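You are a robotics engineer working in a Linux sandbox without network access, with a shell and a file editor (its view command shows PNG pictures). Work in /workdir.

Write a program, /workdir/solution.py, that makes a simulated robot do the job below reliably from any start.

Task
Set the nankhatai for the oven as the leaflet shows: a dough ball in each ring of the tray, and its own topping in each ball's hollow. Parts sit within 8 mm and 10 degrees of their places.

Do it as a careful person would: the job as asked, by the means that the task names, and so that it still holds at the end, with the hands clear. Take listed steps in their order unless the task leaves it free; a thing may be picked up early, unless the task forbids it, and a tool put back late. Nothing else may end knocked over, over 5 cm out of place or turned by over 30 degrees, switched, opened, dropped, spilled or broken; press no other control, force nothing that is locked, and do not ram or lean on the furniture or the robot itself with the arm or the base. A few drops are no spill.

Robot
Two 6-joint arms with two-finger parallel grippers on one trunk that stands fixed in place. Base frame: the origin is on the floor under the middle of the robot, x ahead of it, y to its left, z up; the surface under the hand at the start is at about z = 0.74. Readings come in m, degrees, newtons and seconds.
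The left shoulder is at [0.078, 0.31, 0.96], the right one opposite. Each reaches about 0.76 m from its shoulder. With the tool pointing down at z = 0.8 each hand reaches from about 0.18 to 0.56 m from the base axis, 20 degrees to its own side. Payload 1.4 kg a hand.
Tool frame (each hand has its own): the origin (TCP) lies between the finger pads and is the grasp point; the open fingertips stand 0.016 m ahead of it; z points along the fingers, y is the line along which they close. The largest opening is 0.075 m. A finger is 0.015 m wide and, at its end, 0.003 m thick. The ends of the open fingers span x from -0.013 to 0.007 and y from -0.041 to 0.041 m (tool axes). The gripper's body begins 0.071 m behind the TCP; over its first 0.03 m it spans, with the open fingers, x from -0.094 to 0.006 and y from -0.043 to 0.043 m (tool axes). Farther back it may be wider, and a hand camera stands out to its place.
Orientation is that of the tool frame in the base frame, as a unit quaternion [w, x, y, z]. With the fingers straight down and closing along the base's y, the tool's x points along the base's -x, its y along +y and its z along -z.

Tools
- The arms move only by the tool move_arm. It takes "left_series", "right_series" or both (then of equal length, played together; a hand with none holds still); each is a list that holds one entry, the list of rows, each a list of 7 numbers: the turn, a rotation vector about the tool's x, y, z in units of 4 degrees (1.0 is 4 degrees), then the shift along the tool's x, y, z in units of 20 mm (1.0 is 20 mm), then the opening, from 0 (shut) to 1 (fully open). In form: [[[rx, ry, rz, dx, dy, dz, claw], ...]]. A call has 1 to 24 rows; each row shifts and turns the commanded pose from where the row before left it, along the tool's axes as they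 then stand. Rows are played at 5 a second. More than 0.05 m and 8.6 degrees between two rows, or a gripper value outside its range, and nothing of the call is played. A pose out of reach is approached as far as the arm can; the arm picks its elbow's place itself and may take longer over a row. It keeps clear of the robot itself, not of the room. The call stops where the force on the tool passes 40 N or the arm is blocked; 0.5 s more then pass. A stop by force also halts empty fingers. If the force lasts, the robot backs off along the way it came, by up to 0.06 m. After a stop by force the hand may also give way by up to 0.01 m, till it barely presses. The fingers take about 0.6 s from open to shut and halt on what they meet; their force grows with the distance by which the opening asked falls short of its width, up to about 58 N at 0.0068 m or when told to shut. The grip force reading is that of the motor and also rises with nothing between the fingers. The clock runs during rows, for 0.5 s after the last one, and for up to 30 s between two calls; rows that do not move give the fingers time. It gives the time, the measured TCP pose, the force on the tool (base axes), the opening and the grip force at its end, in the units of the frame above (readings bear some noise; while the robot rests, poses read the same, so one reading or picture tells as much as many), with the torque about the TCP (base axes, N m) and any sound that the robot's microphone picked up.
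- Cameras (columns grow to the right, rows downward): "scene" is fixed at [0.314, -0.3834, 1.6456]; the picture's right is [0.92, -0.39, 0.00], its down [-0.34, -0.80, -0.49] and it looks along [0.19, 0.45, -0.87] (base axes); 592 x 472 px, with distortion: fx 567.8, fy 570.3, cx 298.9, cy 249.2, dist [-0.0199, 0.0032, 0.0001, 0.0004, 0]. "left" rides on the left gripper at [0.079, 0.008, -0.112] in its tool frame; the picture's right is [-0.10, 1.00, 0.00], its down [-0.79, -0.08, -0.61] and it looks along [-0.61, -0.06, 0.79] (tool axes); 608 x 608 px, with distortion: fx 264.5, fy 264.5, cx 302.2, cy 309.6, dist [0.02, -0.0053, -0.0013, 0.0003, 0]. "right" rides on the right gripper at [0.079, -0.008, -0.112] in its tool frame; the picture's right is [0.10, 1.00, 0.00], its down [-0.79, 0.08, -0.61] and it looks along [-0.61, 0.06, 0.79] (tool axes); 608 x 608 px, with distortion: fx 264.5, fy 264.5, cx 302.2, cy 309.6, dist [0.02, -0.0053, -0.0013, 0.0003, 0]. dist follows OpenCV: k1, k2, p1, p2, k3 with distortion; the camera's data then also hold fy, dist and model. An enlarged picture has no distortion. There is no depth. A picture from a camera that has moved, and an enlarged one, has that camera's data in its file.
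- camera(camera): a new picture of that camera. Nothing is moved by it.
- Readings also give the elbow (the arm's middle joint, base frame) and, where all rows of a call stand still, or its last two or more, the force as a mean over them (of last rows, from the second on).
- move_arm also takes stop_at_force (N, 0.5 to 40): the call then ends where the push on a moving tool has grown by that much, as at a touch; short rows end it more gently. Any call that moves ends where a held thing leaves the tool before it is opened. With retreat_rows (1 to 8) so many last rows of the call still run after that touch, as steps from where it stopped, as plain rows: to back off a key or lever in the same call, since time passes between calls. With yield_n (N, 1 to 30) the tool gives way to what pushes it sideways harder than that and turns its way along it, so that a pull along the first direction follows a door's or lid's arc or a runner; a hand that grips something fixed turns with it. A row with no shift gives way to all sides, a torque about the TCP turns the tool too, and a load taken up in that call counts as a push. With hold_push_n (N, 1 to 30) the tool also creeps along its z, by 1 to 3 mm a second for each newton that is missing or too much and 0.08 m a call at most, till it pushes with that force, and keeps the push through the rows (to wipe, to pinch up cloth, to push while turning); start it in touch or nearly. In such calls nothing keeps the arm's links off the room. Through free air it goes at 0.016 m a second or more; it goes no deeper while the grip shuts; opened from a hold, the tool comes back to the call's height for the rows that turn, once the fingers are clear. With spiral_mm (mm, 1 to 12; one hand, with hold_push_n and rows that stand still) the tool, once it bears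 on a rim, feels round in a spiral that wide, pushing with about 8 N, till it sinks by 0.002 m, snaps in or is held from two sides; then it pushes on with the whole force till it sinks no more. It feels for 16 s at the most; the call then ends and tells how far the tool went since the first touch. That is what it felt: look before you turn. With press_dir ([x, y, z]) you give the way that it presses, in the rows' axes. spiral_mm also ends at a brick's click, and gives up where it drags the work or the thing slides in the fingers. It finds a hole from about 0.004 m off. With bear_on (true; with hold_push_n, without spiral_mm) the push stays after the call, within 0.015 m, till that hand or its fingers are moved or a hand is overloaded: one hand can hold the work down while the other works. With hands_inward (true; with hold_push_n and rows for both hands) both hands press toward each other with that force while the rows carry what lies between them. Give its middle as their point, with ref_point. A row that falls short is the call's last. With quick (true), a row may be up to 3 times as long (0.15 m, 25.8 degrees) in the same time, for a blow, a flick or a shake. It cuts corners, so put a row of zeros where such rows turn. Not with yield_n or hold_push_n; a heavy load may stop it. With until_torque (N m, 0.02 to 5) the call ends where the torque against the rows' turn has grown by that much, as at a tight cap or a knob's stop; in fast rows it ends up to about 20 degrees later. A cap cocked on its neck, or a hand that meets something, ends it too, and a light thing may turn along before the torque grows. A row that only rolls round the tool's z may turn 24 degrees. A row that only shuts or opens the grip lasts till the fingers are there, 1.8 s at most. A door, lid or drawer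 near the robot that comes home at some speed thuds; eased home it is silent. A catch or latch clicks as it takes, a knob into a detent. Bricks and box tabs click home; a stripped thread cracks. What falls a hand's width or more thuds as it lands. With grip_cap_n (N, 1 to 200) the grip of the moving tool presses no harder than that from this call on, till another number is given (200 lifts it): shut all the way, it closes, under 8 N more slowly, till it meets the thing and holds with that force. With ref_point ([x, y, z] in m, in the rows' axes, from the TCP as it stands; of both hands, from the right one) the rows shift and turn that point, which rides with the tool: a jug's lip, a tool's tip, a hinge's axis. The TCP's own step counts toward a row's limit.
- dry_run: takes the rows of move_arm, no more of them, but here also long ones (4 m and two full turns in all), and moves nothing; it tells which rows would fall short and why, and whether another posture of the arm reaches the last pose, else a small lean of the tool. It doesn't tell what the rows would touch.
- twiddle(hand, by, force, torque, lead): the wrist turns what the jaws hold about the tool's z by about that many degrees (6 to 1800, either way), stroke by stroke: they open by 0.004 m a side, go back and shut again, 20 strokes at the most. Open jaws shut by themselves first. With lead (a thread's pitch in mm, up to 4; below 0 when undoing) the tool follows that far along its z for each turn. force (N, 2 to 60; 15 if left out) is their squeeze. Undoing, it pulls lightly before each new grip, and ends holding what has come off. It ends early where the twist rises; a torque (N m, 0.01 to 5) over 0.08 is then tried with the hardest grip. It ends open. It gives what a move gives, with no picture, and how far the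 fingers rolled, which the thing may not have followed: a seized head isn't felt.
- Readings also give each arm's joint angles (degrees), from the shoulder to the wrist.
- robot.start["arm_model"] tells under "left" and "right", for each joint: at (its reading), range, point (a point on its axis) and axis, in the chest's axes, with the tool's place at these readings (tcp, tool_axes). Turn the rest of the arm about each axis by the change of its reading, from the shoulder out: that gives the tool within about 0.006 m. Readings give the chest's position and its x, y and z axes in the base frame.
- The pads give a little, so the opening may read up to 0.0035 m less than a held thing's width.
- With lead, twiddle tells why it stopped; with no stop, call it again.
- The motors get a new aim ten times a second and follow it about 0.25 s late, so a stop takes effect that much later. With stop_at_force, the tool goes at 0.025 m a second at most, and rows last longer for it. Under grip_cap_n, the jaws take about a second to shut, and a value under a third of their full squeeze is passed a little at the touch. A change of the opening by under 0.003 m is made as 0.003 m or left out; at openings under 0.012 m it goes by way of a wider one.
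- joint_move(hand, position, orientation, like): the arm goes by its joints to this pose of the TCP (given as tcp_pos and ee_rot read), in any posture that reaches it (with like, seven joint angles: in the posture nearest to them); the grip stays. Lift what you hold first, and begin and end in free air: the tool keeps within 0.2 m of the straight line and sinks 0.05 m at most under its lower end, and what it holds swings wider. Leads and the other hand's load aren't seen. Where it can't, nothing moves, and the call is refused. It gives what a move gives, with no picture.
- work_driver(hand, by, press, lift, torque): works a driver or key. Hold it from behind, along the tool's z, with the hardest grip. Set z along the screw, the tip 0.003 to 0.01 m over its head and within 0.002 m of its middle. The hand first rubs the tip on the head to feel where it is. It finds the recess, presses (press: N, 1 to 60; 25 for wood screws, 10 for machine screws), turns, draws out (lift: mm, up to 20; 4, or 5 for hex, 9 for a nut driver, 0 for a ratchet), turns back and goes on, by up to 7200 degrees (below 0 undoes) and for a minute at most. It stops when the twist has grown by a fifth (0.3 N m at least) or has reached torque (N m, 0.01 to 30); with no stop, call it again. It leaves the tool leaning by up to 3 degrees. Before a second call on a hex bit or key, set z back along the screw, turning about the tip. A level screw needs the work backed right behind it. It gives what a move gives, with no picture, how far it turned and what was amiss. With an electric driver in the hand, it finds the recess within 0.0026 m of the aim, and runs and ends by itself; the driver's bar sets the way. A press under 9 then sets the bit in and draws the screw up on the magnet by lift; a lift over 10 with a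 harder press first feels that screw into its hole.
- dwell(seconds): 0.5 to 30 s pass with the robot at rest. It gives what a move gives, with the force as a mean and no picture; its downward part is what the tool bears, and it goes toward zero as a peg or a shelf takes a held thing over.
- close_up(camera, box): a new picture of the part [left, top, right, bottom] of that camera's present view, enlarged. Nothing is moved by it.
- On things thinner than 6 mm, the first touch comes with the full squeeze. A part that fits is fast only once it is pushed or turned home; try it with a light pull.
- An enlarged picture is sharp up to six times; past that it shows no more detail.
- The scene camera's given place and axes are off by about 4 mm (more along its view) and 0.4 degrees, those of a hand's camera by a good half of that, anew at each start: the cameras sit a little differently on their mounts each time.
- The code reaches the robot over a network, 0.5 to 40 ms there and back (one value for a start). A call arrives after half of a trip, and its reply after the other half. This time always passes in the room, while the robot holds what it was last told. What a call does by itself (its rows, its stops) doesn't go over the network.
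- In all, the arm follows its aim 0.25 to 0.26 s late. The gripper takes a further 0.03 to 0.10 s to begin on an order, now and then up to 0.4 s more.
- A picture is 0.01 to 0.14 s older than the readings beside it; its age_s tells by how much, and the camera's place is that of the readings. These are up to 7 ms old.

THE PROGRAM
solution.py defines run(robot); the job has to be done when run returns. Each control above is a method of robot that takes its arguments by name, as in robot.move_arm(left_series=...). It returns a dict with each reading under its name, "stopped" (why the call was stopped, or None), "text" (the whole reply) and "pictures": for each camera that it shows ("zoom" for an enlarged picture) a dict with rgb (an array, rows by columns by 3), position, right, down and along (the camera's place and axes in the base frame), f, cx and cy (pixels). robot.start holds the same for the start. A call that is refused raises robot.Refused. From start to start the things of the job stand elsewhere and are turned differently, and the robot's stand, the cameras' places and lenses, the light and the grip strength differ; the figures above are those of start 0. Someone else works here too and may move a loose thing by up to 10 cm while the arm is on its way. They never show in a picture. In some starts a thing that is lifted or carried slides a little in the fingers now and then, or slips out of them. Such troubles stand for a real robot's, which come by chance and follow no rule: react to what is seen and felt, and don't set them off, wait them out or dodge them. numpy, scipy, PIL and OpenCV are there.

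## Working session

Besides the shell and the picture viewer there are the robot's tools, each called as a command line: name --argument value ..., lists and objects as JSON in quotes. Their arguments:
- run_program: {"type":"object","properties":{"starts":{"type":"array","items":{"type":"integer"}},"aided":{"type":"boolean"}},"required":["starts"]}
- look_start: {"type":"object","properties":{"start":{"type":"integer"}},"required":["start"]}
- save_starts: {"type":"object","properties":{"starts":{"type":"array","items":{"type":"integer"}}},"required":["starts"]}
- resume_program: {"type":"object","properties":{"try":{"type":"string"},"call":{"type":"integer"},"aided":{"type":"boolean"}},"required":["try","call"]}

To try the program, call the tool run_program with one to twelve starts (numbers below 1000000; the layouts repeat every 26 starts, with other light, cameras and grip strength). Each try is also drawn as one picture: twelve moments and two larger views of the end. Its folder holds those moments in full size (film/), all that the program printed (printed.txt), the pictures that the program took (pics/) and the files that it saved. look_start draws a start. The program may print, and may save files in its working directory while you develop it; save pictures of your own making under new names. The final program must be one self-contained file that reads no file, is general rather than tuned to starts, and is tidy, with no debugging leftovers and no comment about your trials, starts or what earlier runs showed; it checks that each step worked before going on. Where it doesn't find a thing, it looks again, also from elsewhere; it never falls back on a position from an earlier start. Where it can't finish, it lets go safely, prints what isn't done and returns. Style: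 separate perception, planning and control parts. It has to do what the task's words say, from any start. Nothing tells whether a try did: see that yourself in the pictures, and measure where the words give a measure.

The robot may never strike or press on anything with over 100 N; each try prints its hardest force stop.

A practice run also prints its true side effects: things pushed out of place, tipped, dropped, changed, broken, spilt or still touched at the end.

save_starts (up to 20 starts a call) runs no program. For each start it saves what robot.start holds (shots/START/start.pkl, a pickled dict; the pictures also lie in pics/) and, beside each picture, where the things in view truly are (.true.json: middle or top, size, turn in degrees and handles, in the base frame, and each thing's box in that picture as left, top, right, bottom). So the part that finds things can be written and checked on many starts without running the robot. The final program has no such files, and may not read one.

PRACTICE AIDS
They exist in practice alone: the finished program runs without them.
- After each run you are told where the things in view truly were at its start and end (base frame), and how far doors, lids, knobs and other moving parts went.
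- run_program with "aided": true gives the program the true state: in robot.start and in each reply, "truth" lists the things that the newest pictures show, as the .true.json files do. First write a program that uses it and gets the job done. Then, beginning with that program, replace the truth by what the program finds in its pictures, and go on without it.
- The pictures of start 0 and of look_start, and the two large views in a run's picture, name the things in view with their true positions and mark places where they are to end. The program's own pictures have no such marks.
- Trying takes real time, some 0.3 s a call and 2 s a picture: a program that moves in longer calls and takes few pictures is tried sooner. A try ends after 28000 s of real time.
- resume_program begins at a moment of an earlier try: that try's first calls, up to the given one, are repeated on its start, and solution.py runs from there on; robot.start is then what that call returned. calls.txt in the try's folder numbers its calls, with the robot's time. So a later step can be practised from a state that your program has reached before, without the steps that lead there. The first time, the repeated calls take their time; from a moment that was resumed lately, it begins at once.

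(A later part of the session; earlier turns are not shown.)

```bash
cd /workdir && cat src/f_plan.py && cat dev/trace.py && cat dev/runlog.py && ls runs | tail -30
```

```text
# ======================================================================================
# Planning
# ======================================================================================

# A finger's outline in the tool's x and z, from the camera side round its end to the far side.
FINGER_OUTLINE = MM * np.array([
    [7, -60], [7, -40], [7, -25], [7, -12], [7, -4], [7, 2], [7, 6], [7, 10], [6.5, 13], [5.5, 16], [2.7, 16],
    [0, 16], [-2.7, 16], [-5.5, 16], [-8, 13.7], [-10.5, 11.3], [-13, 9], [-15.5, 5.5], [-18, 2], [-22, -5],
    [-24.5, -9.5], [-27, -14], [-30.5, -20], [-34, -26], [-38.5, -34], [-43, -42], [-54, -60]])
HAND_BODY = np.vstack([
    np.column_stack(combinations([-0.094], np.linspace(-0.045, 0.045, 5), [-0.052])),
    np.column_stack(combinations(np.linspace(-0.094, 0.006, 6), np.linspace(-0.045, 0.045, 5), [-0.071])),
    np.column_stack(combinations([-0.1, 0.012], [-0.05, 0.0, 0.05], [-0.105])),
    np.column_stack(combinations([0.03, 0.06, 0.08, 0.1], [-0.024, 0.0, 0.024], [-0.1])),
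    np.column_stack(combinations([0.1], [-0.024, 0.0, 0.024], [-0.125])),
    np.column_stack(combinations([-0.11, 0.02], [-0.065, 0.065], [-0.19]))])
GLIMPSE_CLEARANCE, TRAVEL_CLEARANCE = 16 * MM, 12 * MM


def finger_points(*openings):
    """Points on both faces of both fingers at these openings (numbers or arrays), in the tool's frame."""
    x, z = FINGER_OUTLINE.T
    thickness = np.interp(z, MM * np.array([-70, 0, 16]), MM * np.array([8, 5.5, 3]))
    faces = [side * (np.asarray(opening)[..., None] / 2 + face * thickness)
             for opening in openings for side in (-1, 1) for face in (0, 1)]
    return np.concatenate([np.stack(np.broadcast_arrays(x, y, z), -1) for y in faces], -2)


def hand_points(opening, load=NO_LOAD):
    return np.vstack([finger_points(opening), HAND_BODY, load])


def in_workspace(poses):
    """Whether the hand stays clear of the trunk, of the leaflet behind the tray and of what lies beside the table."""
    x, y, z = np.moveaxis(apply(poses, HAND_BODY), -1, 0)
    return ((x < MOST_X - 5 * MM + 0.25 * (z - TABLE_Z)) & (x > LEAST_X) & (y > -0.46)).all(-1)


def travel_effort(model, joints, poses):
    return abs(model.joints_for(poses) - joints).max(-1)


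def viewpoints(model, target, distances, terrain, rng, load=NO_LOAD, count=5000):
    """Poses that the arm can safely take with a target in plain view of its camera."""
    azimuth = bearing(target - model.foot)
    rotations = hand_rotation(azimuth + DEG * np.clip(rng.normal(0, 50, count), -105, 105),
                              DEG * rng.uniform(-28, 44, count), DEG * rng.uniform(-15, 15, count))
    rays = turn(1, -DEG * rng.uniform(2, 36, count)) @ turn(0, DEG * rng.normal(0, 15, count)) @ UP
    seen = model.mount[:3, 3] + rays * rng.uniform(*distances, (count, 1))
    poses = frame(rotations, target - (rotations @ seen[..., None])[..., 0])
    poses = poses[(model.reach_margin(poses) > 4 * DEG) & in_workspace(poses)]
    return poses[terrain.clearance(poses, hand_points(OPEN, load), 15 * MM) > GLIMPSE_CLEARANCE]


def share_in_sight(model, poses, centre, radius, opening=OPEN, load=NO_LOAD):
    """The share of a level circle that the camera sees from each pose."""
    spokes = heading(np.linspace(0, 2 * np.pi, 16, endpoint=False))
    circle = centre + radius * np.vstack([spokes, spokes[::2] / 2])
    return in_sight(model.mount, apply(inverse(poses), circle), opening, load).mean(-1)


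def plan_overview(model, joints, centre, radius, terrain, rng, opening=OPEN, load=NO_LOAD):
    """A pose from which the camera looks down on a patch of the table, or None."""
    poses = viewpoints(model, centre, (max(0.15, 1.4 * radius), 0.45), terrain, rng, load)
    if not len(poses):
        return None
    way = apply(poses, model.mount[:3, 3]) - centre
    merit = (6 * share_in_sight(model, poses, centre, radius, opening, load) + 2 * unit(way)[:, 2] - 2 * length(way)
             - 0.15 * travel_effort(model, joints, poses))
    return poses[merit.argmax()]


def plan_close_look(model, joints, part, earlier, world, rng):
    """A pose for a close look at a part, from another side than the earlier directions, or None."""
    target = part.centre
    poses = viewpoints(model, target, (0.12, 0.27), world.terrain(), rng)
    eyes = apply(poses, model.mount[:3, 3])
    good = (share_in_sight(model, poses, target, 0.028) == 1) & world.terrain(part).is_visible(part, eyes)
    if not good.any():
        return None
    poses, way = poses[good], eyes[good] - target
    if earlier:
        novelty = np.minimum(np.arccos(np.clip(unit(way) @ np.array(earlier).T, -1, 1)).min(1), 60 * DEG)
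    else:
        novelty = np.minimum(np.arcsin(unit(way)[:, 2]), 70 * DEG)
    return poses[(novelty - 2.5 * length(way) - 0.2 * travel_effort(model, joints, poses)).argmax()]


def plan_calibration_view(model, joints, tray, terrain, rng, count=6000):
    """A working posture unlike those sighted so far from which the camera sees most of the rings, or None."""
    tips = np.column_stack([rng.uniform(0.27, 0.64, count), -model.sign * rng.uniform(-0.15, 0.55, count),
                            rng.uniform(0.81, 0.88, count) + (0.04 if len(model.sightings) < 2 else 0)])
    rotations = hand_rotation(bearing(tips - model.foot) + DEG * np.clip(rng.normal(0, 50, count), -100, 100),
                              DEG * rng.uniform(-25, 42, count), DEG * rng.uniform(-12, 12, count))
    poses = frame(rotations, tips - rotations @ FINGERTIP)
    poses = poses[(model.reach_margin(poses) > DEG * (20 if len(model.sightings) < 3 else 6)) & in_workspace(poses)]
    poses = poses[terrain.clearance(poses, hand_points(OPEN), 15 * MM) > GLIMPSE_CLEARANCE]
    rings = apply(tray, RINGS)
    way = apply(poses, model.mount[:3, 3])[:, None] - rings
    sharp = way[..., 2] / length(way) ** 2 > 1.25
    seen = (in_sight(model.mount, apply(inverse(poses), rings)) & sharp).sum(1)
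    poses = poses[seen >= min(seen.max(initial=0), 8 if len(model.sightings) < 2 else 5)]
    if not len(poses):
        return None
    done = np.array([sighting[0] for sighting in model.sightings] or [joints])
    novelty = length((model.joints_for(poses)[:, None] - done) * [2, 1, 1, 1, 1, 0.5]).min(1)
    return poses[(np.minimum(novelty, 1.5) - 0.15 * travel_effort(model, joints, poses)).argmax()]


def eased(steps):
    """Shares of a way, from the first step to the last, that start and end gently."""
    share = np.arange(1, steps + 1) / steps
    return 0.3 * share + 0.7 * share * share * (3 - 2 * share)


def plan_travel(model, start, goal, terrain, points, detour):
    """Joints along a way between two poses that keeps `points` of the tool's frame off the terrain and the trunk."""
    first, last = model.joints_for(start), model.joints_for(goal)
    extent = difference(start, goal)
    strides = length(extent[:3]) / 0.026, length(extent[3:]) / (5 * DEG), abs(last - first).max() / (5.5 * DEG)
    steps = int(np.ceil(max(2, *strides)))
    poses = model.tool_pose(first + (last - first) * eased(steps)[:, None], 0.0)
    nearest = apply(poses, HAND_BODY)[..., 0].min(1)
    needs = np.zeros((steps, 3))
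    needs[:, 0] = min(LEAST_X, nearest[0], nearest[-1]) - nearest + 0.03 * detour
    needs[:, 2] = TRAVEL_CLEARANCE - terrain.clearance(poses, points, 15 * MM) + 0.03 * detour
    apart = abs(np.arange(steps)[:, None] - np.arange(steps))
    offsets = np.maximum((needs - 5 * MM * np.maximum(apart - 1, 0)[..., None]).max(1), 0)
    return model.joints_for(np.concatenate([shifted(poses, offsets), goal[None]]))


def plan_glide(model, start, goal, play, stride=6 * MM):
    """Joints along the straight way between two poses."""
    extent = difference(start, goal)
    steps = int(np.ceil(max(1, length(extent[:3]) / stride, length(extent[3:]) / (2 * DEG))))
    return model.joints_for(np.array([nudged(start, share * extent) for share in eased(steps)]), play)


# ---- development tracing (never part of the final file)
import pickle, time, traceback
np.set_printoptions(precision=1, suppress=True, linewidth=220, floatmode='fixed', sign=' ')
LOG = dict(outl=[], views=[], cal={}, snaps=[])
CAP = [7000]
class Tap:
    def __init__(s, robot): s.r = robot; s.start = robot.start; s.Refused = robot.Refused; s.last = robot.start; s.n = 0; s.truth = []; s.pic = None; s.clock = 0; s.k = 0; s.t0 = time.time()
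    def __getattr__(s, n):
        def f(**k):
            if time.time() - s.t0 > CAP[0]: raise TimeoutError('dev cap')
            s.last = getattr(s.r, n)(**k); s.n += 1; s.clock = s.last.get('clock', s.clock)
            if n in ('move_arm', 'joint_move'): s.mv = s.last
            if n in ('camera', 'close_up'): s.truth = s.last.get('truth') or []; s.pic = list(s.last['pictures'].values())[0]; s.k += 1
            if s.last.get('stopped'): P('slip stop' if 'left the tool' in s.last['stopped'] else 'STOPPED ' + s.last['stopped'][:120])
            for line in s.last.get('text', '').split('\n'):
                if 'sound' in line.lower() or 'thud' in line.lower(): P('SOUND', line)
            return s.last
        return f
TAP = None
OUT = open('trace.txt', 'w')
def P(*a): print(f'[{TAP.n} {TAP.clock:.0f}s]', *a, flush=True, file=OUT)
def desc(T): return 'y%.0f p%.0f r%.0f' % (wrap(bearing(T[:3, 1]) - np.pi / 2) / DEG, np.arctan2(-T[2, 0], -T[2, 2]) / DEG, np.arcsin(T[2, 1]) / DEG)
def pdesc(T): return '%s t%.0f yaw%.0f' % (T[:3, 3] * 1000, tilt(T) / DEG, bearing(T[:3, 0]) / DEG)
OFF = [np.eye(4)]
def vs_truth(kind, pose):
    m = [t for t in TAP.truth if kind in t['name']]
    if not m: return ''
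    pose = OFF[0] @ pose
    t = min(m, key=lambda t: length(pose[:3, 3] - t['centre']))
    return '| err %s true t%d dyaw %.0f' % ((pose[:3, 3] - t['centre']) * 1000, t['tilt'], 0 if SHAPES[kind].is_round else wrap(bearing(pose[:3, 0]) - t['yaw'] * DEG) / DEG)
def hook(owner, name):
    old = getattr(owner, name) if isinstance(owner, type) else owner[name]
    def deco(f):
        def new(*a, **k): return f(old, *a, **k)
        if isinstance(owner, type): setattr(owner, name, staticmethod(new) if isinstance(owner.__dict__[name], staticmethod) else new)
        else: owner[name] = new
    return deco
G = globals()
def meta(p): return {k: v for k, v in p.items() if k != 'rgb'}
def dump(): pickle.dump(LOG, open('log.pkl', 'wb'))
@hook(Scout, 'locate_tray')
def _(old, s):
    T = old(s); tt = [t for t in TAP.truth if 'tray' in t['name']]
    if tt: OFF[0] = tray_pose(*tt[0]['centre'][:2], tt[0]['yaw'] * DEG) @ inverse(T)
    P('tray', pdesc(T)); LOG['off'] = OFF[0]; return T
@hook(ArmModel, 'learn')
def _(old, m, joints, play, camera, cov):
    tip = inverse(m.mount)[:3, 3]; m.errs = getattr(m, 'errs', []) + [length(apply(m.camera_pose(joints, play), tip) - apply(camera, tip)) * 1000]
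    old(m, joints, play, camera, cov)
@hook(Scout, 'calibrate')
def _(old, s, arm, tray):
    old(s, arm, tray); P('calibrated', arm.side, np.array(arm.model.errs), 'cast', arm.cast * 100)
    LOG['cal'][arm.side] = dict(err=arm.model._errors, cast=arm.cast, sight=arm.model.sightings)
@hook(Scout, 'survey')
def _(old, s, tray, wide=False):
    old(s, tray, wide); w = s.world
    P('survey', wide, [np.round(b[1] * 1000).tolist() for b in w.boards], ' '.join('%s(%.0f,%.0f)%.2f' % (p.kind[:4], *p.centre[:2] * 1000, p.score) for p in w.parts))
    LOG['table'] = (w.tray, w.boards, np.packbits(w.clutter))
@hook(Arm, 'view')
def _(old, a):
    v = old(a); LOG['views'].append(dict(n=TAP.n, k=TAP.k, side=a.side, pose=v.picture.pose, opening=a.opening, load=a.load, meta=meta(TAP.pic))); return v
@hook(World, 'observe')
def _(old, w, *views):
    before = list(w.parts); old(w, *views)
    d = lambda p: '%s(%.0f,%.0f,%.0f)%.2f' % (p.kind[:4], *p.centre * 1000, p.score)
    gone, new = [d(p) for p in before if p not in w.parts], [d(p) for p in w.parts if p not in before]
    if before and (gone or new): P('  observe: gone', gone, 'new', new)
@hook(Arm, 'outline')
def _(old, arm, kind, centre):
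    o = old(arm, kind, centre)
    LOG['outl'].append(dict(n=TAP.n, k=TAP.k, side=arm.side, kind=kind, guess=centre.copy(), pose=arm.camera_pose, tool=arm.pose, opening=arm.opening, held=len(arm.load) > 0, meta=meta(TAP.pic), truth=TAP.truth, ok=o is not None))
    if o is None: P('   no outline', kind, centre * 1000)
    return o
FITS = []
@hook(G, 'fit_part')
def _(old, shape, outlines, guess):
    f = old(shape, outlines, guess); FITS.append('%s%.0f' % ('' if f.matches else 'BAD', min(f.lead, 99)))
    LOG['outl'][-1].setdefault('fits', []).append(dict(guess=guess, pose=f.pose, matches=f.matches, count=len(outlines))); return f
@hook(G, 'refit_part')
def _(old, shape, outline, guess, doubt):
    T = old(shape, outline, guess, doubt); FITS.append('BAD' if T is None else 'ok')
    LOG['outl'][-1].setdefault('fits', []).append(dict(guess=guess, doubt=doubt, pose=guess if T is None else T, matches=T is not None, count=1)); return T
def fits():
    s = ','.join(FITS); FITS.clear(); return s
@hook(Scout, 'inspect')
def _(old, s, part):
    old(s, part)
    if part in s.world.parts:
        pl = s.world.places(part.kind); near = min(pl.values(), key=lambda T: length(T[:3, 3] - part.centre), default=None)
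        extra = '' if near is None or length(near[:3, 3] - part.centre) > 0.02 else 'PLACE off %s turn %.1f ring %s' % ((part.centre - near[:3, 3]) * 1000, lies_differently(part.shape, part.pose, near) / DEG, s.world.ring_of(part))
        P('inspect', part.kind, pdesc(part.pose), fits(), vs_truth(part.kind, part.pose), extra)
    else: P('inspect', part.kind, part.centre * 1000, 'MIRAGE' if part in s.world.mirages else 'GONE', fits(), vs_truth(part.kind, part.pose))
@hook(Scout, 'remeasure')
def _(old, s, arm, part):
    T = old(s, arm, part); P('  remeasure', part.kind, 'CHANGED' if T is None else (T[:3, 3] - part.centre) * 1000, fits(), vs_truth(part.kind, part.pose if T is None else T)); return T
@hook(G, 'plan_move')
def _(old, models, world, part, places, rng):
    LOG['snaps'].append(dict(n=TAP.n, part=world.parts.index(part), parts=[dict(vars(p)) for p in world.parts])); dump()
    t0 = time.process_time(); mv = old(models, world, part, places, rng)
    if mv is None: P('PLAN NONE', part.kind)
    else: P('PLAN', part.kind, mv.side, 'w%.1f gap%.1f' % (mv.grasp.widths * 1000, (mv.grasp.openings - mv.grasp.widths) * 500), desc(part.pose @ mv.grasp.holds), 'r%.2f' % mv.grasp.risks, '-> ring', mv.ring, pdesc(mv.setting), desc(mv.release), 'drop %.1f' % (1000 * (mv.release - mv.setting @ mv.grasp.holds)[2, 3]), 'risk %.2f' % mv.risk, '%.1fs' % (time.process_time() - t0))
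    return mv
@hook(G, 'plan_freeing')
def _(old, models, world, part, rng):
    mv = old(models, world, part, rng)
    P('FREEING', mv and (mv.side, 'w%.1f' % (mv.grasp.widths * 1000), desc(part.pose @ mv.grasp.holds), 'r%.2f' % mv.grasp.risks, pdesc(mv.setting), 'risk %.2f' % mv.risk)); return mv
@hook(Arm, '_send')
def _(old, a, aims):
    j0 = a.joints; stop = old(a, aims)
    if stop == SHORT: P('STOPPED fell short', [l[-110:] for l in TAP.mv['text'].split('\n') if SHORT in l], a.side, 'from', j0 / DEG, 'at', a.joints / DEG, 'aims', aims[-1] / DEG)
    elif stop and SLIP not in stop: P('   where', a.side, apply(a.pose, FINGERTIP) * 1000, desc(a.pose), 'from', j0 / DEG, 'at', a.joints / DEG, 'to', aims[-1] / DEG, 'F', TAP.mv[a.side + '_wrist_force'])
    return stop
@hook(Arm, '_anchor')
def _(old, a):
    j0, p0 = a.joints, a.pose; old(a); P('  anchor', 'FAILED' if a.adrift else '', (a.joints - j0) / DEG, (a.pose - p0)[:3, 3] * 1000, 'droop', a.droop / DEG)
@hook(Arm, 'settle')
def _(old, a, goal, *b):
    n = TAP.n; ok = old(a, goal, *b)
    P('  settle', ok, 'calls', TAP.n - n, 'miss', (apply(a.pose, FINGERTIP) - apply(goal, FINGERTIP)) * 1000, 'rot', rotation_between(goal, a.pose) / DEG, 'elbow %.0f' % (a.joints[2] / DEG), 'F', TAP.mv[a.side + '_wrist_force']); return ok
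@hook(Arm, 'set_opening')
def _(old, a, w):
    n, c = TAP.n, TAP.clock; old(a, w); P('  opening %.1f -> %.1f' % (w * 1000, a.opening * 1000), 'calls', TAP.n - n, '%.1fs' % (TAP.clock - c), 'grip', TAP.mv[a.side + '_grip_force'])
@hook(Transfer, 'measure_hold')
def _(old, t, *spread):
    before = t.held_pose(); r = old(t, *spread); d = difference(before, t.held_pose())
    P('  hold' if r else '  hold LOST', d[:3] * 1000, d[3:] / DEG, fits(), 'w%.1f/%.1fN' % (t.arm.opening * 1000, TAP.mv[t.arm.side + '_grip_force']), 't%.0f' % (tilt(t.held_pose()) / DEG), vs_truth(t.part.kind, t.held_pose())); return r
@hook(G, 'adapt_move')
def _(old, model, world, part, move, rng):
    new = old(model, world, part, move, rng)
    if not new or new.ring != move.ring or length(new.setting[:3, 3] - move.setting[:3, 3]) > 0.01: P('  ADAPT', move.ring, '->', new and (new.ring, pdesc(new.setting)))
    return new
@hook(G, 'plan_twist')
def _(old, models, world, ball, nut, angle, rng):
    mv = old(models, world, ball, nut, angle, rng); P('TWIST %.0f' % (angle / DEG), mv and (mv.side, desc(ball.pose @ mv.grasp.holds), desc(mv.release), 'risk %.2f' % mv.risk)); return mv
@hook(Job, 'clear_away')
def _(old, j, part): P('CLEAR', part.kind, part.centre * 1000, part.exact); return old(j, part)
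@hook(Scout, 'review')
def _(old, s): P('REVIEW'); return old(s)
@hook(G, 'is_same_tray')
def _(old, a, b):
    ok = old(a, b); LOG.setdefault('trays', []).append((TAP.n, difference(b, a)))
    if not ok: P('TRAY MOVED', difference(b, a)[:2] * 1000, difference(b, a)[5] / DEG)
    return ok
@hook(Transfer, 'run')
def _(old, t):
    ok = old(t)
    if not ok: P('TRANSFER FAILED')
    return ok
_run = run
def run(robot):
    global TAP
    TAP = Tap(robot); t0 = time.time()
    try: _run(TAP)
    except TimeoutError: print('dev cap')
    except Exception: print(traceback.format_exc()[-900:])
    P('real %.0fs cpu %.0fs' % (time.time() - t0, time.process_time())); dump()
def load_log(run):
    L=pickle.load(open(f'../runs/{run}/log.pkl','rb'));L['run']=run;L['models']={}
    for h,c in L['cal'].items():
        m=ArmModel(h);m._set_errors(c['err']);L['models'][h]=m
    L['files']=sorted([f for f in glob.glob(f'../runs/{run}/pics/*.png') if '/000_' not in f],key=lambda f:int(f.split('/')[-1].split('_')[0]))
    ns=[int(l.split()[0]) for l in open(f'../runs/{run}/calls.txt') if l.split()[-1] in('camera','close_up')];L['k']={n:i for i,n in enumerate(ns)}
    return L
def log_pic(L,e):
    f=L['files'][L['k'][e['n']]];d=dict(e['meta']);d['rgb']=cv2.imread(f)[:,:,::-1].copy()
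    return Picture(d,e['pose'],L['cal'][e['side']]['cast'])
def log_view(L,e): return TableView(log_pic(L,e),L['models'][e['side']].mount,e['opening'],e['load'])
def stitched(V,W):
    im=np.zeros(TABLE.shape+(3,),np.float32);w=np.zeros(TABLE.shape)+1e-9
    for v in V:
        P=v.grid.points(BOARD_Z);k=v.shows(P)/length(P-v.eye)**8;im[v.window]+=v.picture.sample(P)*k[...,None];w[v.window]+=k
    im=(im/w[...,None]).astype(np.uint8).copy();P=TABLE.points(TABLE_Z)
    for b in W.boards+[(W.tray,TRAY_SIZE)]: im[abs(inside_plate(*b,P))<0.0006]=(0,255,255)
    im[W.clutter&~morph(W.clutter,'narrow',2*MM)]=(255,0,255)
    for p in W.parts: c=TABLE.cells(p.centre);cv2.circle(im,(int(c[1]),int(c[0])),24 if p.shape is BALL else 13,(255,255,255),1)
    for v in V: c=TABLE.cells(v.eye);cv2.circle(im,(int(c[1]),int(c[0])),5,(0,255,0),-1)
    return im[::-1,::-1]
026_start6
026_start7
026_start8
027_start1
028_start1
029_start1
030_start52
030_start53
030_start55
030_start57
030_start60
030_start61
030_start65
030_start66
030_start69
030_start71
030_start73
030_start75
031_start106
031_start108
031_start110
031_start111
031_start114
031_start115
031_start116
031_start119
031_start120
031_start122
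031_start124
031_start126
```

```bash
cd /workdir && grep -h "calibrated" runs/03[01]_*/printed.txt | cut -c1-150; cat src/a_base.py; cat src/g_control.py
```

```text
"""Sets nankhatai for the oven: a dough ball in each ring of the tray, then a topping in each hollow.

Parts, in order: geometry and known shapes, arm model, perception, planning, control, the job.
Lengths are in metres and angles in radians; poses are 4 x 4 matrices in the base frame.
"""
from collections import Counter
from contextlib import suppress
from dataclasses import dataclass, replace
from functools import cache

import cv2
import numpy as np
from scipy.linalg import block_diag
from scipy.optimize import least_squares
from scipy.spatial import cKDTree
from scipy.spatial.transform import Rotation

MM = 0.001
DEG = np.pi / 180
UP = np.array([0.0, 0.0, 1.0])


# ======================================================================================
# Geometry
# ======================================================================================

def turn(axis, angle):
    """Rotation matrices about one coordinate axis."""
    i, j = [(1, 2), (2, 0), (0, 1)][axis]
    matrix = np.zeros(np.shape(angle) + (3, 3))
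    matrix[..., axis, axis] = 1
    matrix[..., i, i] = matrix[..., j, j] = np.cos(angle)
    matrix[..., j, i] = np.sin(angle)
    matrix[..., i, j] = -np.sin(angle)
    return matrix


def spin(vector):
    """Rotation matrices of rotation vectors."""
    vector = np.array(vector, float)
    return Rotation.from_rotvec(vector.reshape(-1, 3)).as_matrix().reshape(vector.shape + (3,))


def rotation_between(start, end):
    """Rotation vectors (base axes) that turn the poses `start` into the poses `end`."""
    relative = end[..., :3, :3] @ np.swapaxes(start[..., :3, :3], -1, -2)
    return Rotation.from_matrix(relative.reshape(-1, 3, 3)).as_rotvec().reshape(relative.shape[:-1])


def frame(rotation=np.eye(3), position=(0.0, 0.0, 0.0)):
    pose = np.zeros(np.broadcast_shapes(np.shape(rotation)[:-2], np.shape(position)[:-1]) + (4, 4))
    pose[..., :3, :3], pose[..., :3, 3], pose[..., 3, 3] = rotation, position, 1
    return pose


def inverse(pose):
    back = np.swapaxes(pose[..., :3, :3], -1, -2)
    return frame(back, -(back @ pose[..., :3, 3:])[..., 0])


def apply(pose, points):
    """Points of a pose's frame in the outer frame: many points for each pose, or one point."""
    points = np.asarray(points, float)
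    if points.ndim == 1:
        return pose[..., :3, :3] @ points + pose[..., :3, 3]
    offset = pose[:3, 3] if pose.ndim == 2 else pose[..., None, :3, 3]
    return points @ np.swapaxes(pose[..., :3, :3], -1, -2) + offset


def shifted(pose, offset):
    return frame(pose[..., :3, :3], pose[..., :3, 3] + offset)


def nudged(pose, change):
    """The pose shifted by change[:3] and turned about its own origin by change[3:], in base axes."""
    return frame(spin(change[3:]) @ pose[:3, :3], pose[:3, 3] + change[:3])


def difference(start, end):
    """The six numbers by which `nudged` takes `start` to `end`."""
    return np.concatenate([end[..., :3, 3] - start[..., :3, 3], rotation_between(start, end)], -1)


def length(vectors):
    return np.linalg.norm(vectors, axis=-1)


def unit(vectors):
    return vectors / np.maximum(length(vectors), 1e-12)[..., None]


def heading(angle):
    return np.stack([np.cos(angle), np.sin(angle), np.zeros_like(angle)], -1)


def bearing(vector):
    return np.arctan2(vector[..., 1], vector[..., 0])


def wrap(angle, period=2 * np.pi):
    return (angle + period / 2) % period - period / 2


def tilt(pose):
    return np.arccos(np.clip(pose[..., 2, 2], -1, 1))


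def at_height(eye, point, z):
    """Where the ray from an eye through a point is at this height."""
    return eye + (point - eye) * (z - eye[2]) / (point[2] - eye[2])


def combinations(*values):
    """Every combination of the given values, as one flat array for each argument."""
    return [grid.ravel() for grid in np.meshgrid(*values, indexing="ij")]


def hand_rotation(yaw, pitch, roll=0.0):
    """Fingers down, leaning toward the heading `yaw` by `pitch`; `roll` slopes the closing line."""
    return turn(2, yaw) @ turn(0, roll) @ turn(1, -np.asarray(pitch)) @ np.diag([-1.0, 1.0, -1.0])


# ======================================================================================
# Control
# ======================================================================================

ROW_TURN, ROW_SHIFT, MOST_ROWS = 4 * DEG, 20 * MM, 24
JOINT_FRICTION = DEG * np.array([0.2, 0.7, 0.35, 0.25, 0.28, 0.22])     # by how much a sliding joint trails its aim
LAST_STRETCH = DEG * np.array([0, 1.5, -1.6, 0.95, 0, 0])       # a short way down on which no lifting joint sticks
MOST_DROOP = 2.5 * DEG
TOUCH = 2.8                 # newtons of upward force that tell that the hand has come down on something
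SLIP = "left the tool"      # in the reason for a stop when a held thing seems to slip; on soft things it may be untrue
SHORT = "out of reach"      # in a reply when the arm has only come near a row's pose


class Arm:
    """Moves one arm so that its fingers really get where they are sent, and works its camera."""

    def __init__(self, robot, side):
        self.robot, self.side = robot, side
        self.model = ArmModel(side)
        self.play = np.zeros(6)             # which side of its gear play each joint lies on
        self.way = np.zeros(6)              # which way each joint was last driven
        self.droop = np.zeros(6)            # reading less aim, apart from friction
        self.adrift = False                 # whether the robot's commanded pose may differ from the aim
        self.claw = 1.0
        self.load = NO_LOAD
        self.cast = None
        self.joints = None
        self._lens = Picture(robot.start["pictures"][side])
        self._read(robot.start)
        self.aim = self.joints

    @property
    def pose(self):
        return self.model.tool_pose(self.joints, self.play)

    @property
    def camera_pose(self):
        return self.model.camera_pose(self.joints, self.play)

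    def picture(self):
        return Picture(self.robot.camera(camera=self.side)["pictures"][self.side], self.camera_pose, self.cast)

    def view(self):
        return TableView(self.picture(), self.model.mount, self.opening, self.load)

    def outline(self, kind, centre):
        """The outline of a part that shows near this place in an enlarged picture, or None."""
        self._lens.pose = self.camera_pose
        pixels = self._lens.project(centre + (SHAPES[kind].radius + 10 * MM) * np.vstack([np.eye(3), -np.eye(3)]))
        middle, size = self._lens.project(centre), self._lens.rgb.shape[0]
        half = np.clip(abs(pixels - middle).max(), size / 12, size / 2)
        middle = np.clip(middle, half, size - half)
        reply = self.robot.close_up(camera=self.side, box=[int(edge) for edge in np.r_[middle - half, middle + half]])
        return trace_outline(Picture(reply["pictures"]["zoom"], self.camera_pose, self.cast), kind, centre)

    def set_opening(self, opening):
        """Sets the fingers in one stroke. They go by whole millimetres and make up for any rest with a hard squeeze,
        so they are asked for what they will read when they bear lightly on something."""
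        for _ in range(3):
            steps = round((opening - self.opening) / MM)
            self.claw = float(np.clip((self.opening + (steps + 0.25) * MM) / OPEN, 0, 1))
            self._send([self.aim])
            if abs(self.opening - opening) < 3 * MM:
                break

    def travel(self, goal, terrain, opening=None):
        """Goes to a pose over everything on the table, and changes the opening on the way. Whether it got there."""
        points = hand_points(self.opening, self.load)
        if opening is not None:
            self.claw = float(min(opening / OPEN, 1))
            points = np.vstack([points, finger_points(opening)])
        arrived = self._follow(lambda detour: plan_travel(self.model, self.pose, goal, terrain, points, detour))
        if arrived and self.adrift:
            self._anchor()
        return arrived

    def rise(self, terrain):
        """Goes straight up until the hand is free to travel."""
        goal = hover_over(self.pose, terrain, hand_points(self.opening, self.load))
        return self._follow(lambda _: plan_glide(self.model, self.pose, goal, self.play), still=0)

    def settle(self, goal, sideways, above, below):
        """Brings the fingertips down to a pose, again and again until they are within slowly widening bounds."""
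        target, droop, high = apply(goal, FINGERTIP), self.droop, np.inf
        for slack in np.linspace(1, 2, 8):
            joints = self.model.joints_for(goal, self.play)
            if abs(joints[0] - self.joints[0]) < 0.3 * DEG:     # the wrist makes small steps sideways better
                joints[0] = self.joints[0]
            tips = apply(self.model.tool_pose(joints + 1e-4 * np.eye(6) * [0, 1, 1, 1, 1, 0], self.play), FINGERTIP)
            slopes = (tips - tips[0]).T / 1e-4
            steer = np.linalg.pinv(slopes, 0.01)
            joints = joints + steer @ (target - tips[0])
            stretch = LAST_STRETCH - steer @ (slopes @ LAST_STRETCH + 6 * MM * UP)
            path = plan_glide(self.model, self.pose, self.model.tool_pose(joints - stretch, self.play), self.play)
            stop = self._drive([*path[:-1], joints - stretch, joints - stretch, joints - stretch / 2, joints])
            if stop and (len(self.load) or SLIP not in stop):
                break
            miss = apply(self.pose, FINGERTIP) - target
            if length(miss[:2]) < slack * sideways and -below < miss[2] / slack < above:
                return True
            if miss[2] > 3 * MM and miss[2] > 0.8 * high > 2 * MM and self.lift > TOUCH:
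                break
            high = miss[2]
        self.droop = droop
        return False

    def _follow(self, plan, still=2):
        """Drives along a planned way in free air; plans again after a slip, and one detour after another stop."""
        detour = False
        for _ in range(12):
            stop = self._drive(plan(detour), still)
            if not stop:
                return True
            if SLIP not in stop:
                if detour:
                    break
                detour = True
        return False

    def _drive(self, path, still=2):
        """Drives the joint readings along a path, aiming ahead of each by its friction. Gives the reason for a stop."""
        before, aim, aims = self.joints, self.aim, []
        driven = np.zeros(6, bool)
        for joints in path:
            moving = abs(joints - before) > 0.06 * DEG
            self.way = np.where(moving, np.sign(joints - before), self.way)
            lead = JOINT_FRICTION * self.way - self.droop
            aim = np.where(moving, np.clip(joints + lead, *JOINT_LIMITS), aim)
            before, driven = np.where(moving, aim - lead, before), driven | moving
            aims.append(aim)
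        stop = self._send(aims + [aim] * still)
        if still and not stop:
            lag = driven * (self.joints - before)
            self.adrift |= abs(lag).max() > 3 * DEG
            self.droop = np.clip(self.droop + 0.35 * lag, -MOST_DROOP, MOST_DROOP)
        return stop

    def _send(self, aims):
        """Plays the rows that take the commanded pose through these joint aims. Gives the reason for a stop."""
        rows, pose = [], self.model.forward(self.aim)
        for goal in self.model.forward(np.array(aims)):
            extent = difference(pose, goal)
            parts = int(max(length(extent[:3]) / 0.045, length(extent[3:]) / (8 * DEG))) + 1
            for _ in range(parts):
                shift, twist = (extent / parts).reshape(2, 3) @ pose[:3, :3]
                rows.append([*map(float, twist / ROW_TURN), *map(float, shift / ROW_SHIFT), self.claw])
                pose = nudged(pose, extent / parts)
        for first in range(0, len(rows), MOST_ROWS):
            reply = self.robot.move_arm(**{self.side + "_series": [rows[first:first + MOST_ROWS]]})
            self._read(reply)
            if reply["stopped"] or SHORT in reply["text"]:
                self.aim, self.adrift = self.joints - (0 if reply["stopped"] else self.droop), True
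                return reply["stopped"] or SHORT
        self.aim = aims[-1]
        return None

    def _anchor(self):
        """Rows only add to the commanded pose, which a stop changes. This sets it to the aim outright."""
        pose = self.model.forward(self.aim)
        *xyz, w = Rotation.from_matrix(pose[:3, :3]).as_quat().tolist()
        with suppress(self.robot.Refused):
            reply = self.robot.joint_move(hand=self.side, position=pose[:3, 3].tolist(), orientation=[w, *xyz],
                                          like=np.insert(self.aim / DEG, 2, 0).tolist())
            self._read(reply)
            self.adrift = bool(reply["stopped"])

    def _read(self, reply):
        """Takes in a reply; the tool's pose refines the coarsely rounded joint angles."""
        joints = DEG * np.array(reply[self.side + "_joint angles"], float)[[0, 1, 3, 4, 5, 6]]
        w, *xyz = reply[self.side + "_ee_rot"]
        read = frame(Rotation.from_quat([*xyz, w]).as_matrix(), reply[self.side + "_tcp_pos"])
        pose, weights = self.model.forward(joints), np.array([5, 5, 5, 0.8, 0.8, 0.8])
        slopes = (difference(pose, self.model.forward(joints + 1e-4 * np.eye(6))) * weights).T / 1e-4
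        joints = joints + np.linalg.solve(slopes.T @ slopes + np.eye(6), slopes.T @ (difference(pose, read) * weights))
        if self.joints is not None:
            self.play = np.clip(self.play + (joints - self.joints) / GEAR_PLAY, -1, 1)
        self.joints, self.lift = joints, reply[self.side + "_wrist_force"][2]
        self.opening, self.grip_force = reply[self.side + "_grip_width"], reply[self.side + "_grip_force"]
```

```bash
cd /workdir && for f in runs/0[23]*_start*/trace.txt; do echo "$(dirname $f | sed 's/runs.//') $(grep -h 'calibrated' $f | sed 's/cast.*//; s/calibrated//' | tr -s ' ' | tr '\n' ' ')"; done | tail -75 | cut -c1-190; head -8 runs/031_start119/trace.txt | cut -c1-250
```

```text
020_start40 [24 50s] left [ 10.4 4.1 2.1 3.6 2.4 0.6 0.6 0.7 0.5 0.2]  [48 108s] right [ 4.3 6.3 2.5 1.0 1.5 0.4 0.3 0.7 0.2 0.5]  
020_start42 [25 51s] left [ 14.5 7.2 2.8 2.0 0.2 0.4 0.5 0.4 0.9 0.8]  [48 105s] right [ 8.9 3.3 3.6 1.2 0.3 0.7 0.6 0.3 1.0 0.4]  
020_start43 [25 54s] left [ 2.8 5.6 1.5 1.4 0.5 0.4 0.8 1.1 0.5 0.5]  [48 106s] right [ 79.9 14.4 3.4 82.9 34.7 54.1 58.5 0.6 0.9 0.7]  
020_start46 [23 46s] left [ 7.3 8.6 1.4 2.5 1.8 0.6 0.4 0.7 0.5 0.9]  [46 96s] right [ 8.6 4.7 4.8 1.2 1.4 0.6 0.6 0.4 0.8 0.3]  
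020_start48 [24 52s] left [ 5.5 5.2 1.3 2.2 1.7 0.8 0.9 0.5 0.5 0.4]  [50 112s] right [ 7.2 3.8 1.7 1.9 1.5 0.5 0.9 0.3 0.5 0.2]  
021_start1 [23 46s] left [ 10.0 6.4 1.2 2.6 0.9 0.9 0.6 1.0 1.0 0.3]  [45 93s] right [ 17.5 4.3 2.6 0.4 0.8 0.8 1.4 0.9 0.4 0.5]  
021_start18 [25 52s] left [ 9.1 1.2 2.7 0.7 1.1 0.8 0.7 0.5 0.1 1.1]  [49 108s] right [ 7.7 2.8 4.4 0.4 0.9 1.0 0.6 0.1 0.3 0.7]  
021_start2 [24 48s] left [ 15.9 3.2 4.9 0.9 0.4 0.2 0.6 0.4 0.5 0.6]  [48 101s] right [ 6.5 4.2 5.3 2.0 1.4 0.3 0.8 0.2 0.6 0.2]  
021_start6 [24 46s] left [ 11.9 5.2 3.3 1.1 3.4 0.6 1.2 0.7 0.4 0.8]  [49 104s] right [ 8.7 2.7 1.7 0.5 0.9 0.9 0.1 0.8 0.6 0.8]  
022_start6 
023_start0 [24 51s] left [ 8.9 3.3 3.4 1.5 0.7 0.6 0.3 0.5 0.6 0.6]  [46 100s] right [ 15.6 1.0 1.8 1.8 1.1 0.2 0.3 1.2 1.0 1.0]  
023_start1 [23 48s] left [ 10.0 6.5 1.6 2.4 0.8 0.9 0.6 0.6 0.5 2.5]  [46 100s] right [ 17.6 4.2 3.3 2.2 1.1 0.3 0.5 0.8 0.5 0.6]  
023_start11 [24 54s] left [ 4.2 5.0 1.8 0.8 0.3 0.5 0.5 0.8 0.4 0.9]  [46 107s] right [ 5.0 5.8 3.0 0.9 0.6 0.9 0.9 0.4 0.7 0.3]  
023_start18 [24 52s] left [ 9.1 1.4 0.9 0.7 0.3 0.3 0.6 0.6 0.3 0.8]  [48 110s] right [ 7.3 3.3 4.9 1.0 1.1 1.5 0.7 0.6 0.4 0.4]  
023_start2 [24 49s] left [ 15.9 3.3 4.7 1.0 0.3 0.3 0.4 0.6 0.7 0.9]  [47 99s] right [ 6.6 4.2 5.4 2.1 1.0 0.4 0.4 0.5 0.3 0.4]  
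023_start3 [24 49s] left [ 4.9 1.1 2.3 0.5 1.4 0.3 0.7 0.7 67.6 0.3]  [48 105s] right [ 12.8 3.1 5.3 1.9 0.7 1.0 0.3 1.4 0.3 0.6]  
023_start6 [24 48s] left [ 11.8 5.4 3.6 1.1 3.7 0.6 1.6 0.6 0.2 0.7]  [49 106s] right [ 8.8 2.8 1.9 0.9 0.9 1.4 0.3 0.6 0.6 0.9]  
023_start7 [24 51s] left [ 1.9 2.7 2.0 0.5 0.8 0.6 0.3 0.4 0.3 0.3]  [48 105s] right [ 13.8 2.9 5.1 0.6 0.3 0.3 1.1 0.7 1.0 0.3]  
024_start0 [25 55s] left [ 8.9 3.3 3.6 1.2 0.6 1.1 0.6 0.5 0.3 0.3]  [48 105s] right [ 15.7 1.2 1.6 2.0 0.7 0.5 0.2 0.9 0.9 0.9]  
024_start18 [24 49s] left [ 9.0 1.5 1.2 2.3 0.2 0.3 0.5 0.6 0.5 0.4]  [48 104s] right [ 7.4 3.2 4.7 1.1 0.7 1.6 0.8 1.1 0.6 0.3]  
024_start2 [24 54s] left [ 15.8 5.0 4.7 0.4 0.2 0.7 0.4 0.6 0.5 0.3]  [48 106s] right [ 6.4 4.5 5.4 2.2 1.0 0.4 0.5 0.4 0.5 0.5]  
024_start6 [24 47s] left [ 12.0 5.2 3.4 0.9 3.0 0.6 1.5 0.8 0.5 1.0]  [49 105s] right [ 8.9 2.8 1.6 0.7 0.7 1.3 0.7 0.6 0.9 0.7]  
026_start1 [23 47s] left [ 10.0 6.4 1.4 2.4 0.8 0.9 0.7 0.8 0.6 3.1]  [45 97s] right [ 17.5 4.0 2.3 26.1 68.1 34.8 59.9 57.3 59.8 66.2]  [68 145s] left [ 11.4 6.3 2.9 2.2 1.1 1.5 0.6 0.9 0.7
026_start11 [24 52s] left [ 4.2 4.8 1.4 0.5 0.7 0.4 0.2 0.6 0.4 0.9]  [46 103s] right [ 5.1 5.9 3.2 0.9 0.5 0.8 1.0 0.3 0.7 0.4]  
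026_start13 [24 47s] left [ 9.7 6.6 3.3 0.8 1.5 0.9 0.5 1.0 0.7 0.3]  [48 103s] right [ 2.8 1.6 2.3 0.8 1.2 0.7 0.7 0.6 0.4 0.6]  
026_start14 [25 55s] left [ 9.1 4.6 1.9 1.0 0.5 1.1 1.7 0.9 0.8 0.6]  [48 107s] right [ 6.4 5.6 5.2 1.7 1.5 0.2 0.2 0.7 0.5 0.4]  
026_start19 [24 51s] left [ 8.6 3.5 2.8 0.4 1.6 0.2 1.4 0.2 0.6 0.2]  [46 99s] right [ 6.5 0.7 2.2 0.8 0.3 0.5 0.7 0.3 0.7 0.5]  
026_start23 [25 59s] left [ 3.0 3.1 2.0 0.5 0.4 0.1 0.3 0.9 0.5 0.4]  [49 111s] right [ 8.7 4.8 3.7 1.8 0.7 0.7 0.8 0.3 0.2 0.5]  
026_start3 [24 48s] left [ 4.9 1.2 2.7 0.9 1.4 0.4 0.7 0.6 67.3 0.7]  [48 103s] right [ 12.9 2.9 5.1 1.9 0.7 0.5 0.3 1.1 0.2 0.4]  
026_start6 [24 48s] left [ 11.9 5.1 3.3 1.2 4.8 0.5 0.7 0.8 0.2 1.1]  [49 106s] right [ 8.9 2.7 2.0 0.6 0.5 1.3 0.3 0.5 0.8 0.8]  
026_start7 [23 50s] left [ 2.0 2.6 1.9 0.6 0.6 0.4 0.6 0.5 0.5 1.1]  [46 100s] right [ 13.5 3.0 5.7 0.9 0.7 0.7 1.1 0.4 1.2 0.8]  
026_start8 [25 54s] left [ 9.6 4.3 1.6 2.3 0.7 1.2 0.4 0.4 0.1 0.5]  [48 108s] right [ 9.0 6.1 4.6 0.6 0.6 0.3 0.3 0.8 0.6 0.6]  
027_start1 
028_start1 
029_start1 
030_start52 [24 52s] left [ 3.6 4.8 3.5 2.0 0.8 0.8 0.5 1.0 0.5 0.3]  [48 105s] right [ 15.3 3.9 1.9 0.3 1.0 1.1 1.3 0.6 0.9 0.7]  
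030_start53 [24 47s] left [ 8.1 7.3 2.1 0.8 1.5 0.4 1.5 1.2 0.4 0.5]  [47 97s] right [ 9.7 4.5 1.1 0.7 0.6 0.3 1.2 0.2 0.6 0.5]  
030_start55 [24 53s] left [ 19.1 3.6 3.4 1.1 0.5 0.4 0.7 0.5 0.1 1.3]  [46 97s] right [ 17.8 8.5 1.8 1.7 1.4 0.4 1.1 1.8 0.7 0.5]  
030_start57 [23 49s] left [ 11.2 6.2 2.2 1.0 1.0 0.5 0.5 0.5 0.6 0.7]  [45 92s] right [ 6.4 7.5 1.0 1.0 1.4 1.1 0.3 0.2 0.2 0.4]  
030_start60 [27 56s] left [ 18.7 2.1 8.7 1.3 0.5 0.2 0.6 0.3 0.3 0.4]  [51 110s] right [ 7.6 5.6 1.2 0.8 1.6 0.4 0.5 0.3 0.3 0.5]  
030_start61 [23 45s] left [ 15.0 0.8 2.5 0.5 0.6 0.6 0.9 1.3 0.5 0.7]  [47 99s] right [ 13.9 1.3 1.8 0.6 0.7 0.5 0.7 0.2 0.8 0.8]  
030_start65 [23 48s] left [ 7.0 8.4 0.9 3.8 2.3 0.4 0.3 0.3 0.8 0.3]  [45 93s] right [ 4.5 6.6 0.9 0.7 0.3 0.8 0.7 0.6 0.6 0.3]  
030_start66 [24 49s] left [ 8.5 6.3 1.6 1.3 1.8 0.6 0.5 1.0 0.5 0.4]  [47 102s] right [ 7.6 5.2 1.5 1.4 1.8 0.7 0.8 0.4 0.9 0.7]  
030_start69 [24 50s] left [ 4.2 3.1 2.3 4.1 0.7 1.1 0.3 0.2 0.3 0.4]  [48 108s] right [ 3.3 2.5 1.1 2.7 0.6 0.3 1.6 0.7 0.8 0.6]  
030_start71 [25 53s] left [ 6.7 3.5 0.9 2.8 1.1 0.5 1.1 0.8 0.9 0.4]  [49 111s] right [ 2.7 4.4 0.7 0.6 0.2 0.9 0.5 0.4 0.4 0.6]  
030_start73 [24 49s] left [ 6.4 1.3 1.5 1.7 1.0 0.2 0.5 0.8 0.3 0.1]  [47 101s] right [ 11.1 2.2 1.0 0.3 0.5 0.8 0.6 0.5 0.4 1.6]  
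030_start75 [26 52s] left [ 10.9 4.3 5.1 1.7 0.8 1.1 0.8 0.5 0.5 0.6]  [48 99s] right [ 12.4 8.4 0.8 1.0 2.0 0.7 0.6 0.6 0.3 0.4]  
031_start106 [25 49s] left [ 11.6 2.0 2.6 1.8 0.3 0.4 0.5 1.1 0.3 0.5]  [49 104s] right [ 7.0 0.9 0.6 0.5 1.1 0.6 1.1 0.6 0.6 0.3]  
031_start108 [23 46s] left [ 5.7 6.3 2.2 1.5 1.4 0.8 0.8 0.9 0.8 0.3]  [46 96s] right [ 20.3 1.1 3.1 1.8 1.8 0.3 1.1 0.6 0.4 0.4]  
031_start110 [24 50s] left [ 13.5 3.0 2.5 1.2 0.7 0.7 0.7 0.8 1.1 1.6]  [47 102s] right [ 15.5 4.5 1.2 2.0 0.5 0.4 0.9 0.8 0.8 0.9]  
031_start111 [24 50s] left [ 6.7 2.8 2.1 1.2 0.9 0.9 0.2 0.8 0.2 0.6]  [48 106s] right [ 10.8 2.7 1.6 0.3 1.4 0.7 1.1 0.3 0.4 0.7]  
031_start114 [24 48s] left [ 11.9 4.4 1.2 2.4 1.2 0.7 0.6 0.4 0.4 0.5]  [48 105s] right [ 8.4 3.1 0.5 0.7 0.3 0.5 0.8 0.6 0.6 0.3]  
031_start115 [24 50s] left [ 3.9 5.0 1.4 0.9 0.5 0.2 0.8 0.3 0.8 0.7]  [47 104s] right [ 6.7 3.0 0.7 1.2 1.3 0.6 0.8 0.4 0.8 0.7]  
031_start116 [26 57s] left [ 10.3 6.3 2.1 0.7 0.7 0.7 0.5 0.5 0.8 1.2]  [50 108s] right [ 12.3 0.9 1.1 0.9 0.5 1.4 1.0 0.5 0.5 0.3]  
031_start119 [24 50s] left [ 22.0 3.3 1.4 1.9 1.8 0.2 0.6 1.7 0.7 0.5]  [50 109s] right [ 79.3 22.5 85.5 48.4 36.3 61.7 44.8 5.2 1.1 0.9]  
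031_start120 [24 54s] left [ 6.8 4.9 6.5 1.2 0.6 0.4 0.8 0.3 0.8 0.9]  [46 102s] right [ 16.8 3.1 2.5 0.5 0.9 0.8 0.8 0.4 0.6 0.5]  
031_start122 [24 53s] left [ 6.1 2.4 1.8 4.6 2.3 0.4 0.5 0.9 0.8 0.6]  [47 104s] right [ 11.8 4.0 0.9 0.7 0.8 0.6 1.2 1.3 0.6 0.4]  
031_start124 [24 49s] left [ 13.5 7.8 1.7 1.0 0.5 0.4 0.7 0.2 0.4 0.1]  [48 105s] right [ 13.9 2.3 0.4 2.0 0.5 0.4 0.5 0.9 0.9 0.4]  
031_start126 [24 50s] left [ 5.0 3.2 5.2 1.4 1.8 0.5 0.3 0.3 0.5 0.6]  [48 107s] right [ 7.0 1.4 1.4 1.0 1.2 0.5 0.5 0.4 0.4 0.4]  
[3 5s] tray [ 546.0  132.7  744.0] t0 yaw-87
[24 50s] calibrated left [ 22.0   3.3   1.4   1.9   1.8   0.2   0.6   1.7   0.7   0.5] cast [ 14.8  26.9]
[50 109s] calibrated right [ 79.3  22.5  85.5  48.4  36.3  61.7  44.8   5.2   1.1   0.9] cast [ 15.8  28.3]
[52 113s] tray [ 546.0  132.7  744.0] t0 yaw-87
[78 158s] survey False [[116.0, 191.0], [229.0, 226.0]] rose(559,498)0.93 rose(440,343)0.92 card(478,523)0.92 card(568,438)0.92 card(633,350)0.92 coco(542,357)0.92 coco(488,443)0.91 rose(634,424)0.91 coco(643,520)0.91 almo(434,-71)0.98 pist(515,-66)0
[84 191s] inspect cardamom [ 478.3  523.1  756.5] t0 yaw1 29 | err [ 3.4  0.6  0.5] true t0 dyaw 0 
[84 191s] PLAN cardamom left w41.4 gap9.0 y-7 p26 r-0 r0.10 -> ring 0 [ 609.3  221.4  752.5] t0 yaw3 y-4 p26 r-0 drop 0.8 risk 0.17 2.2s
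[86 198s]   remeasure cardamom [-1.0  0.4 -1.3] ok | err [ 2.4  1.0 -0.8] true t0 dyaw 0
```

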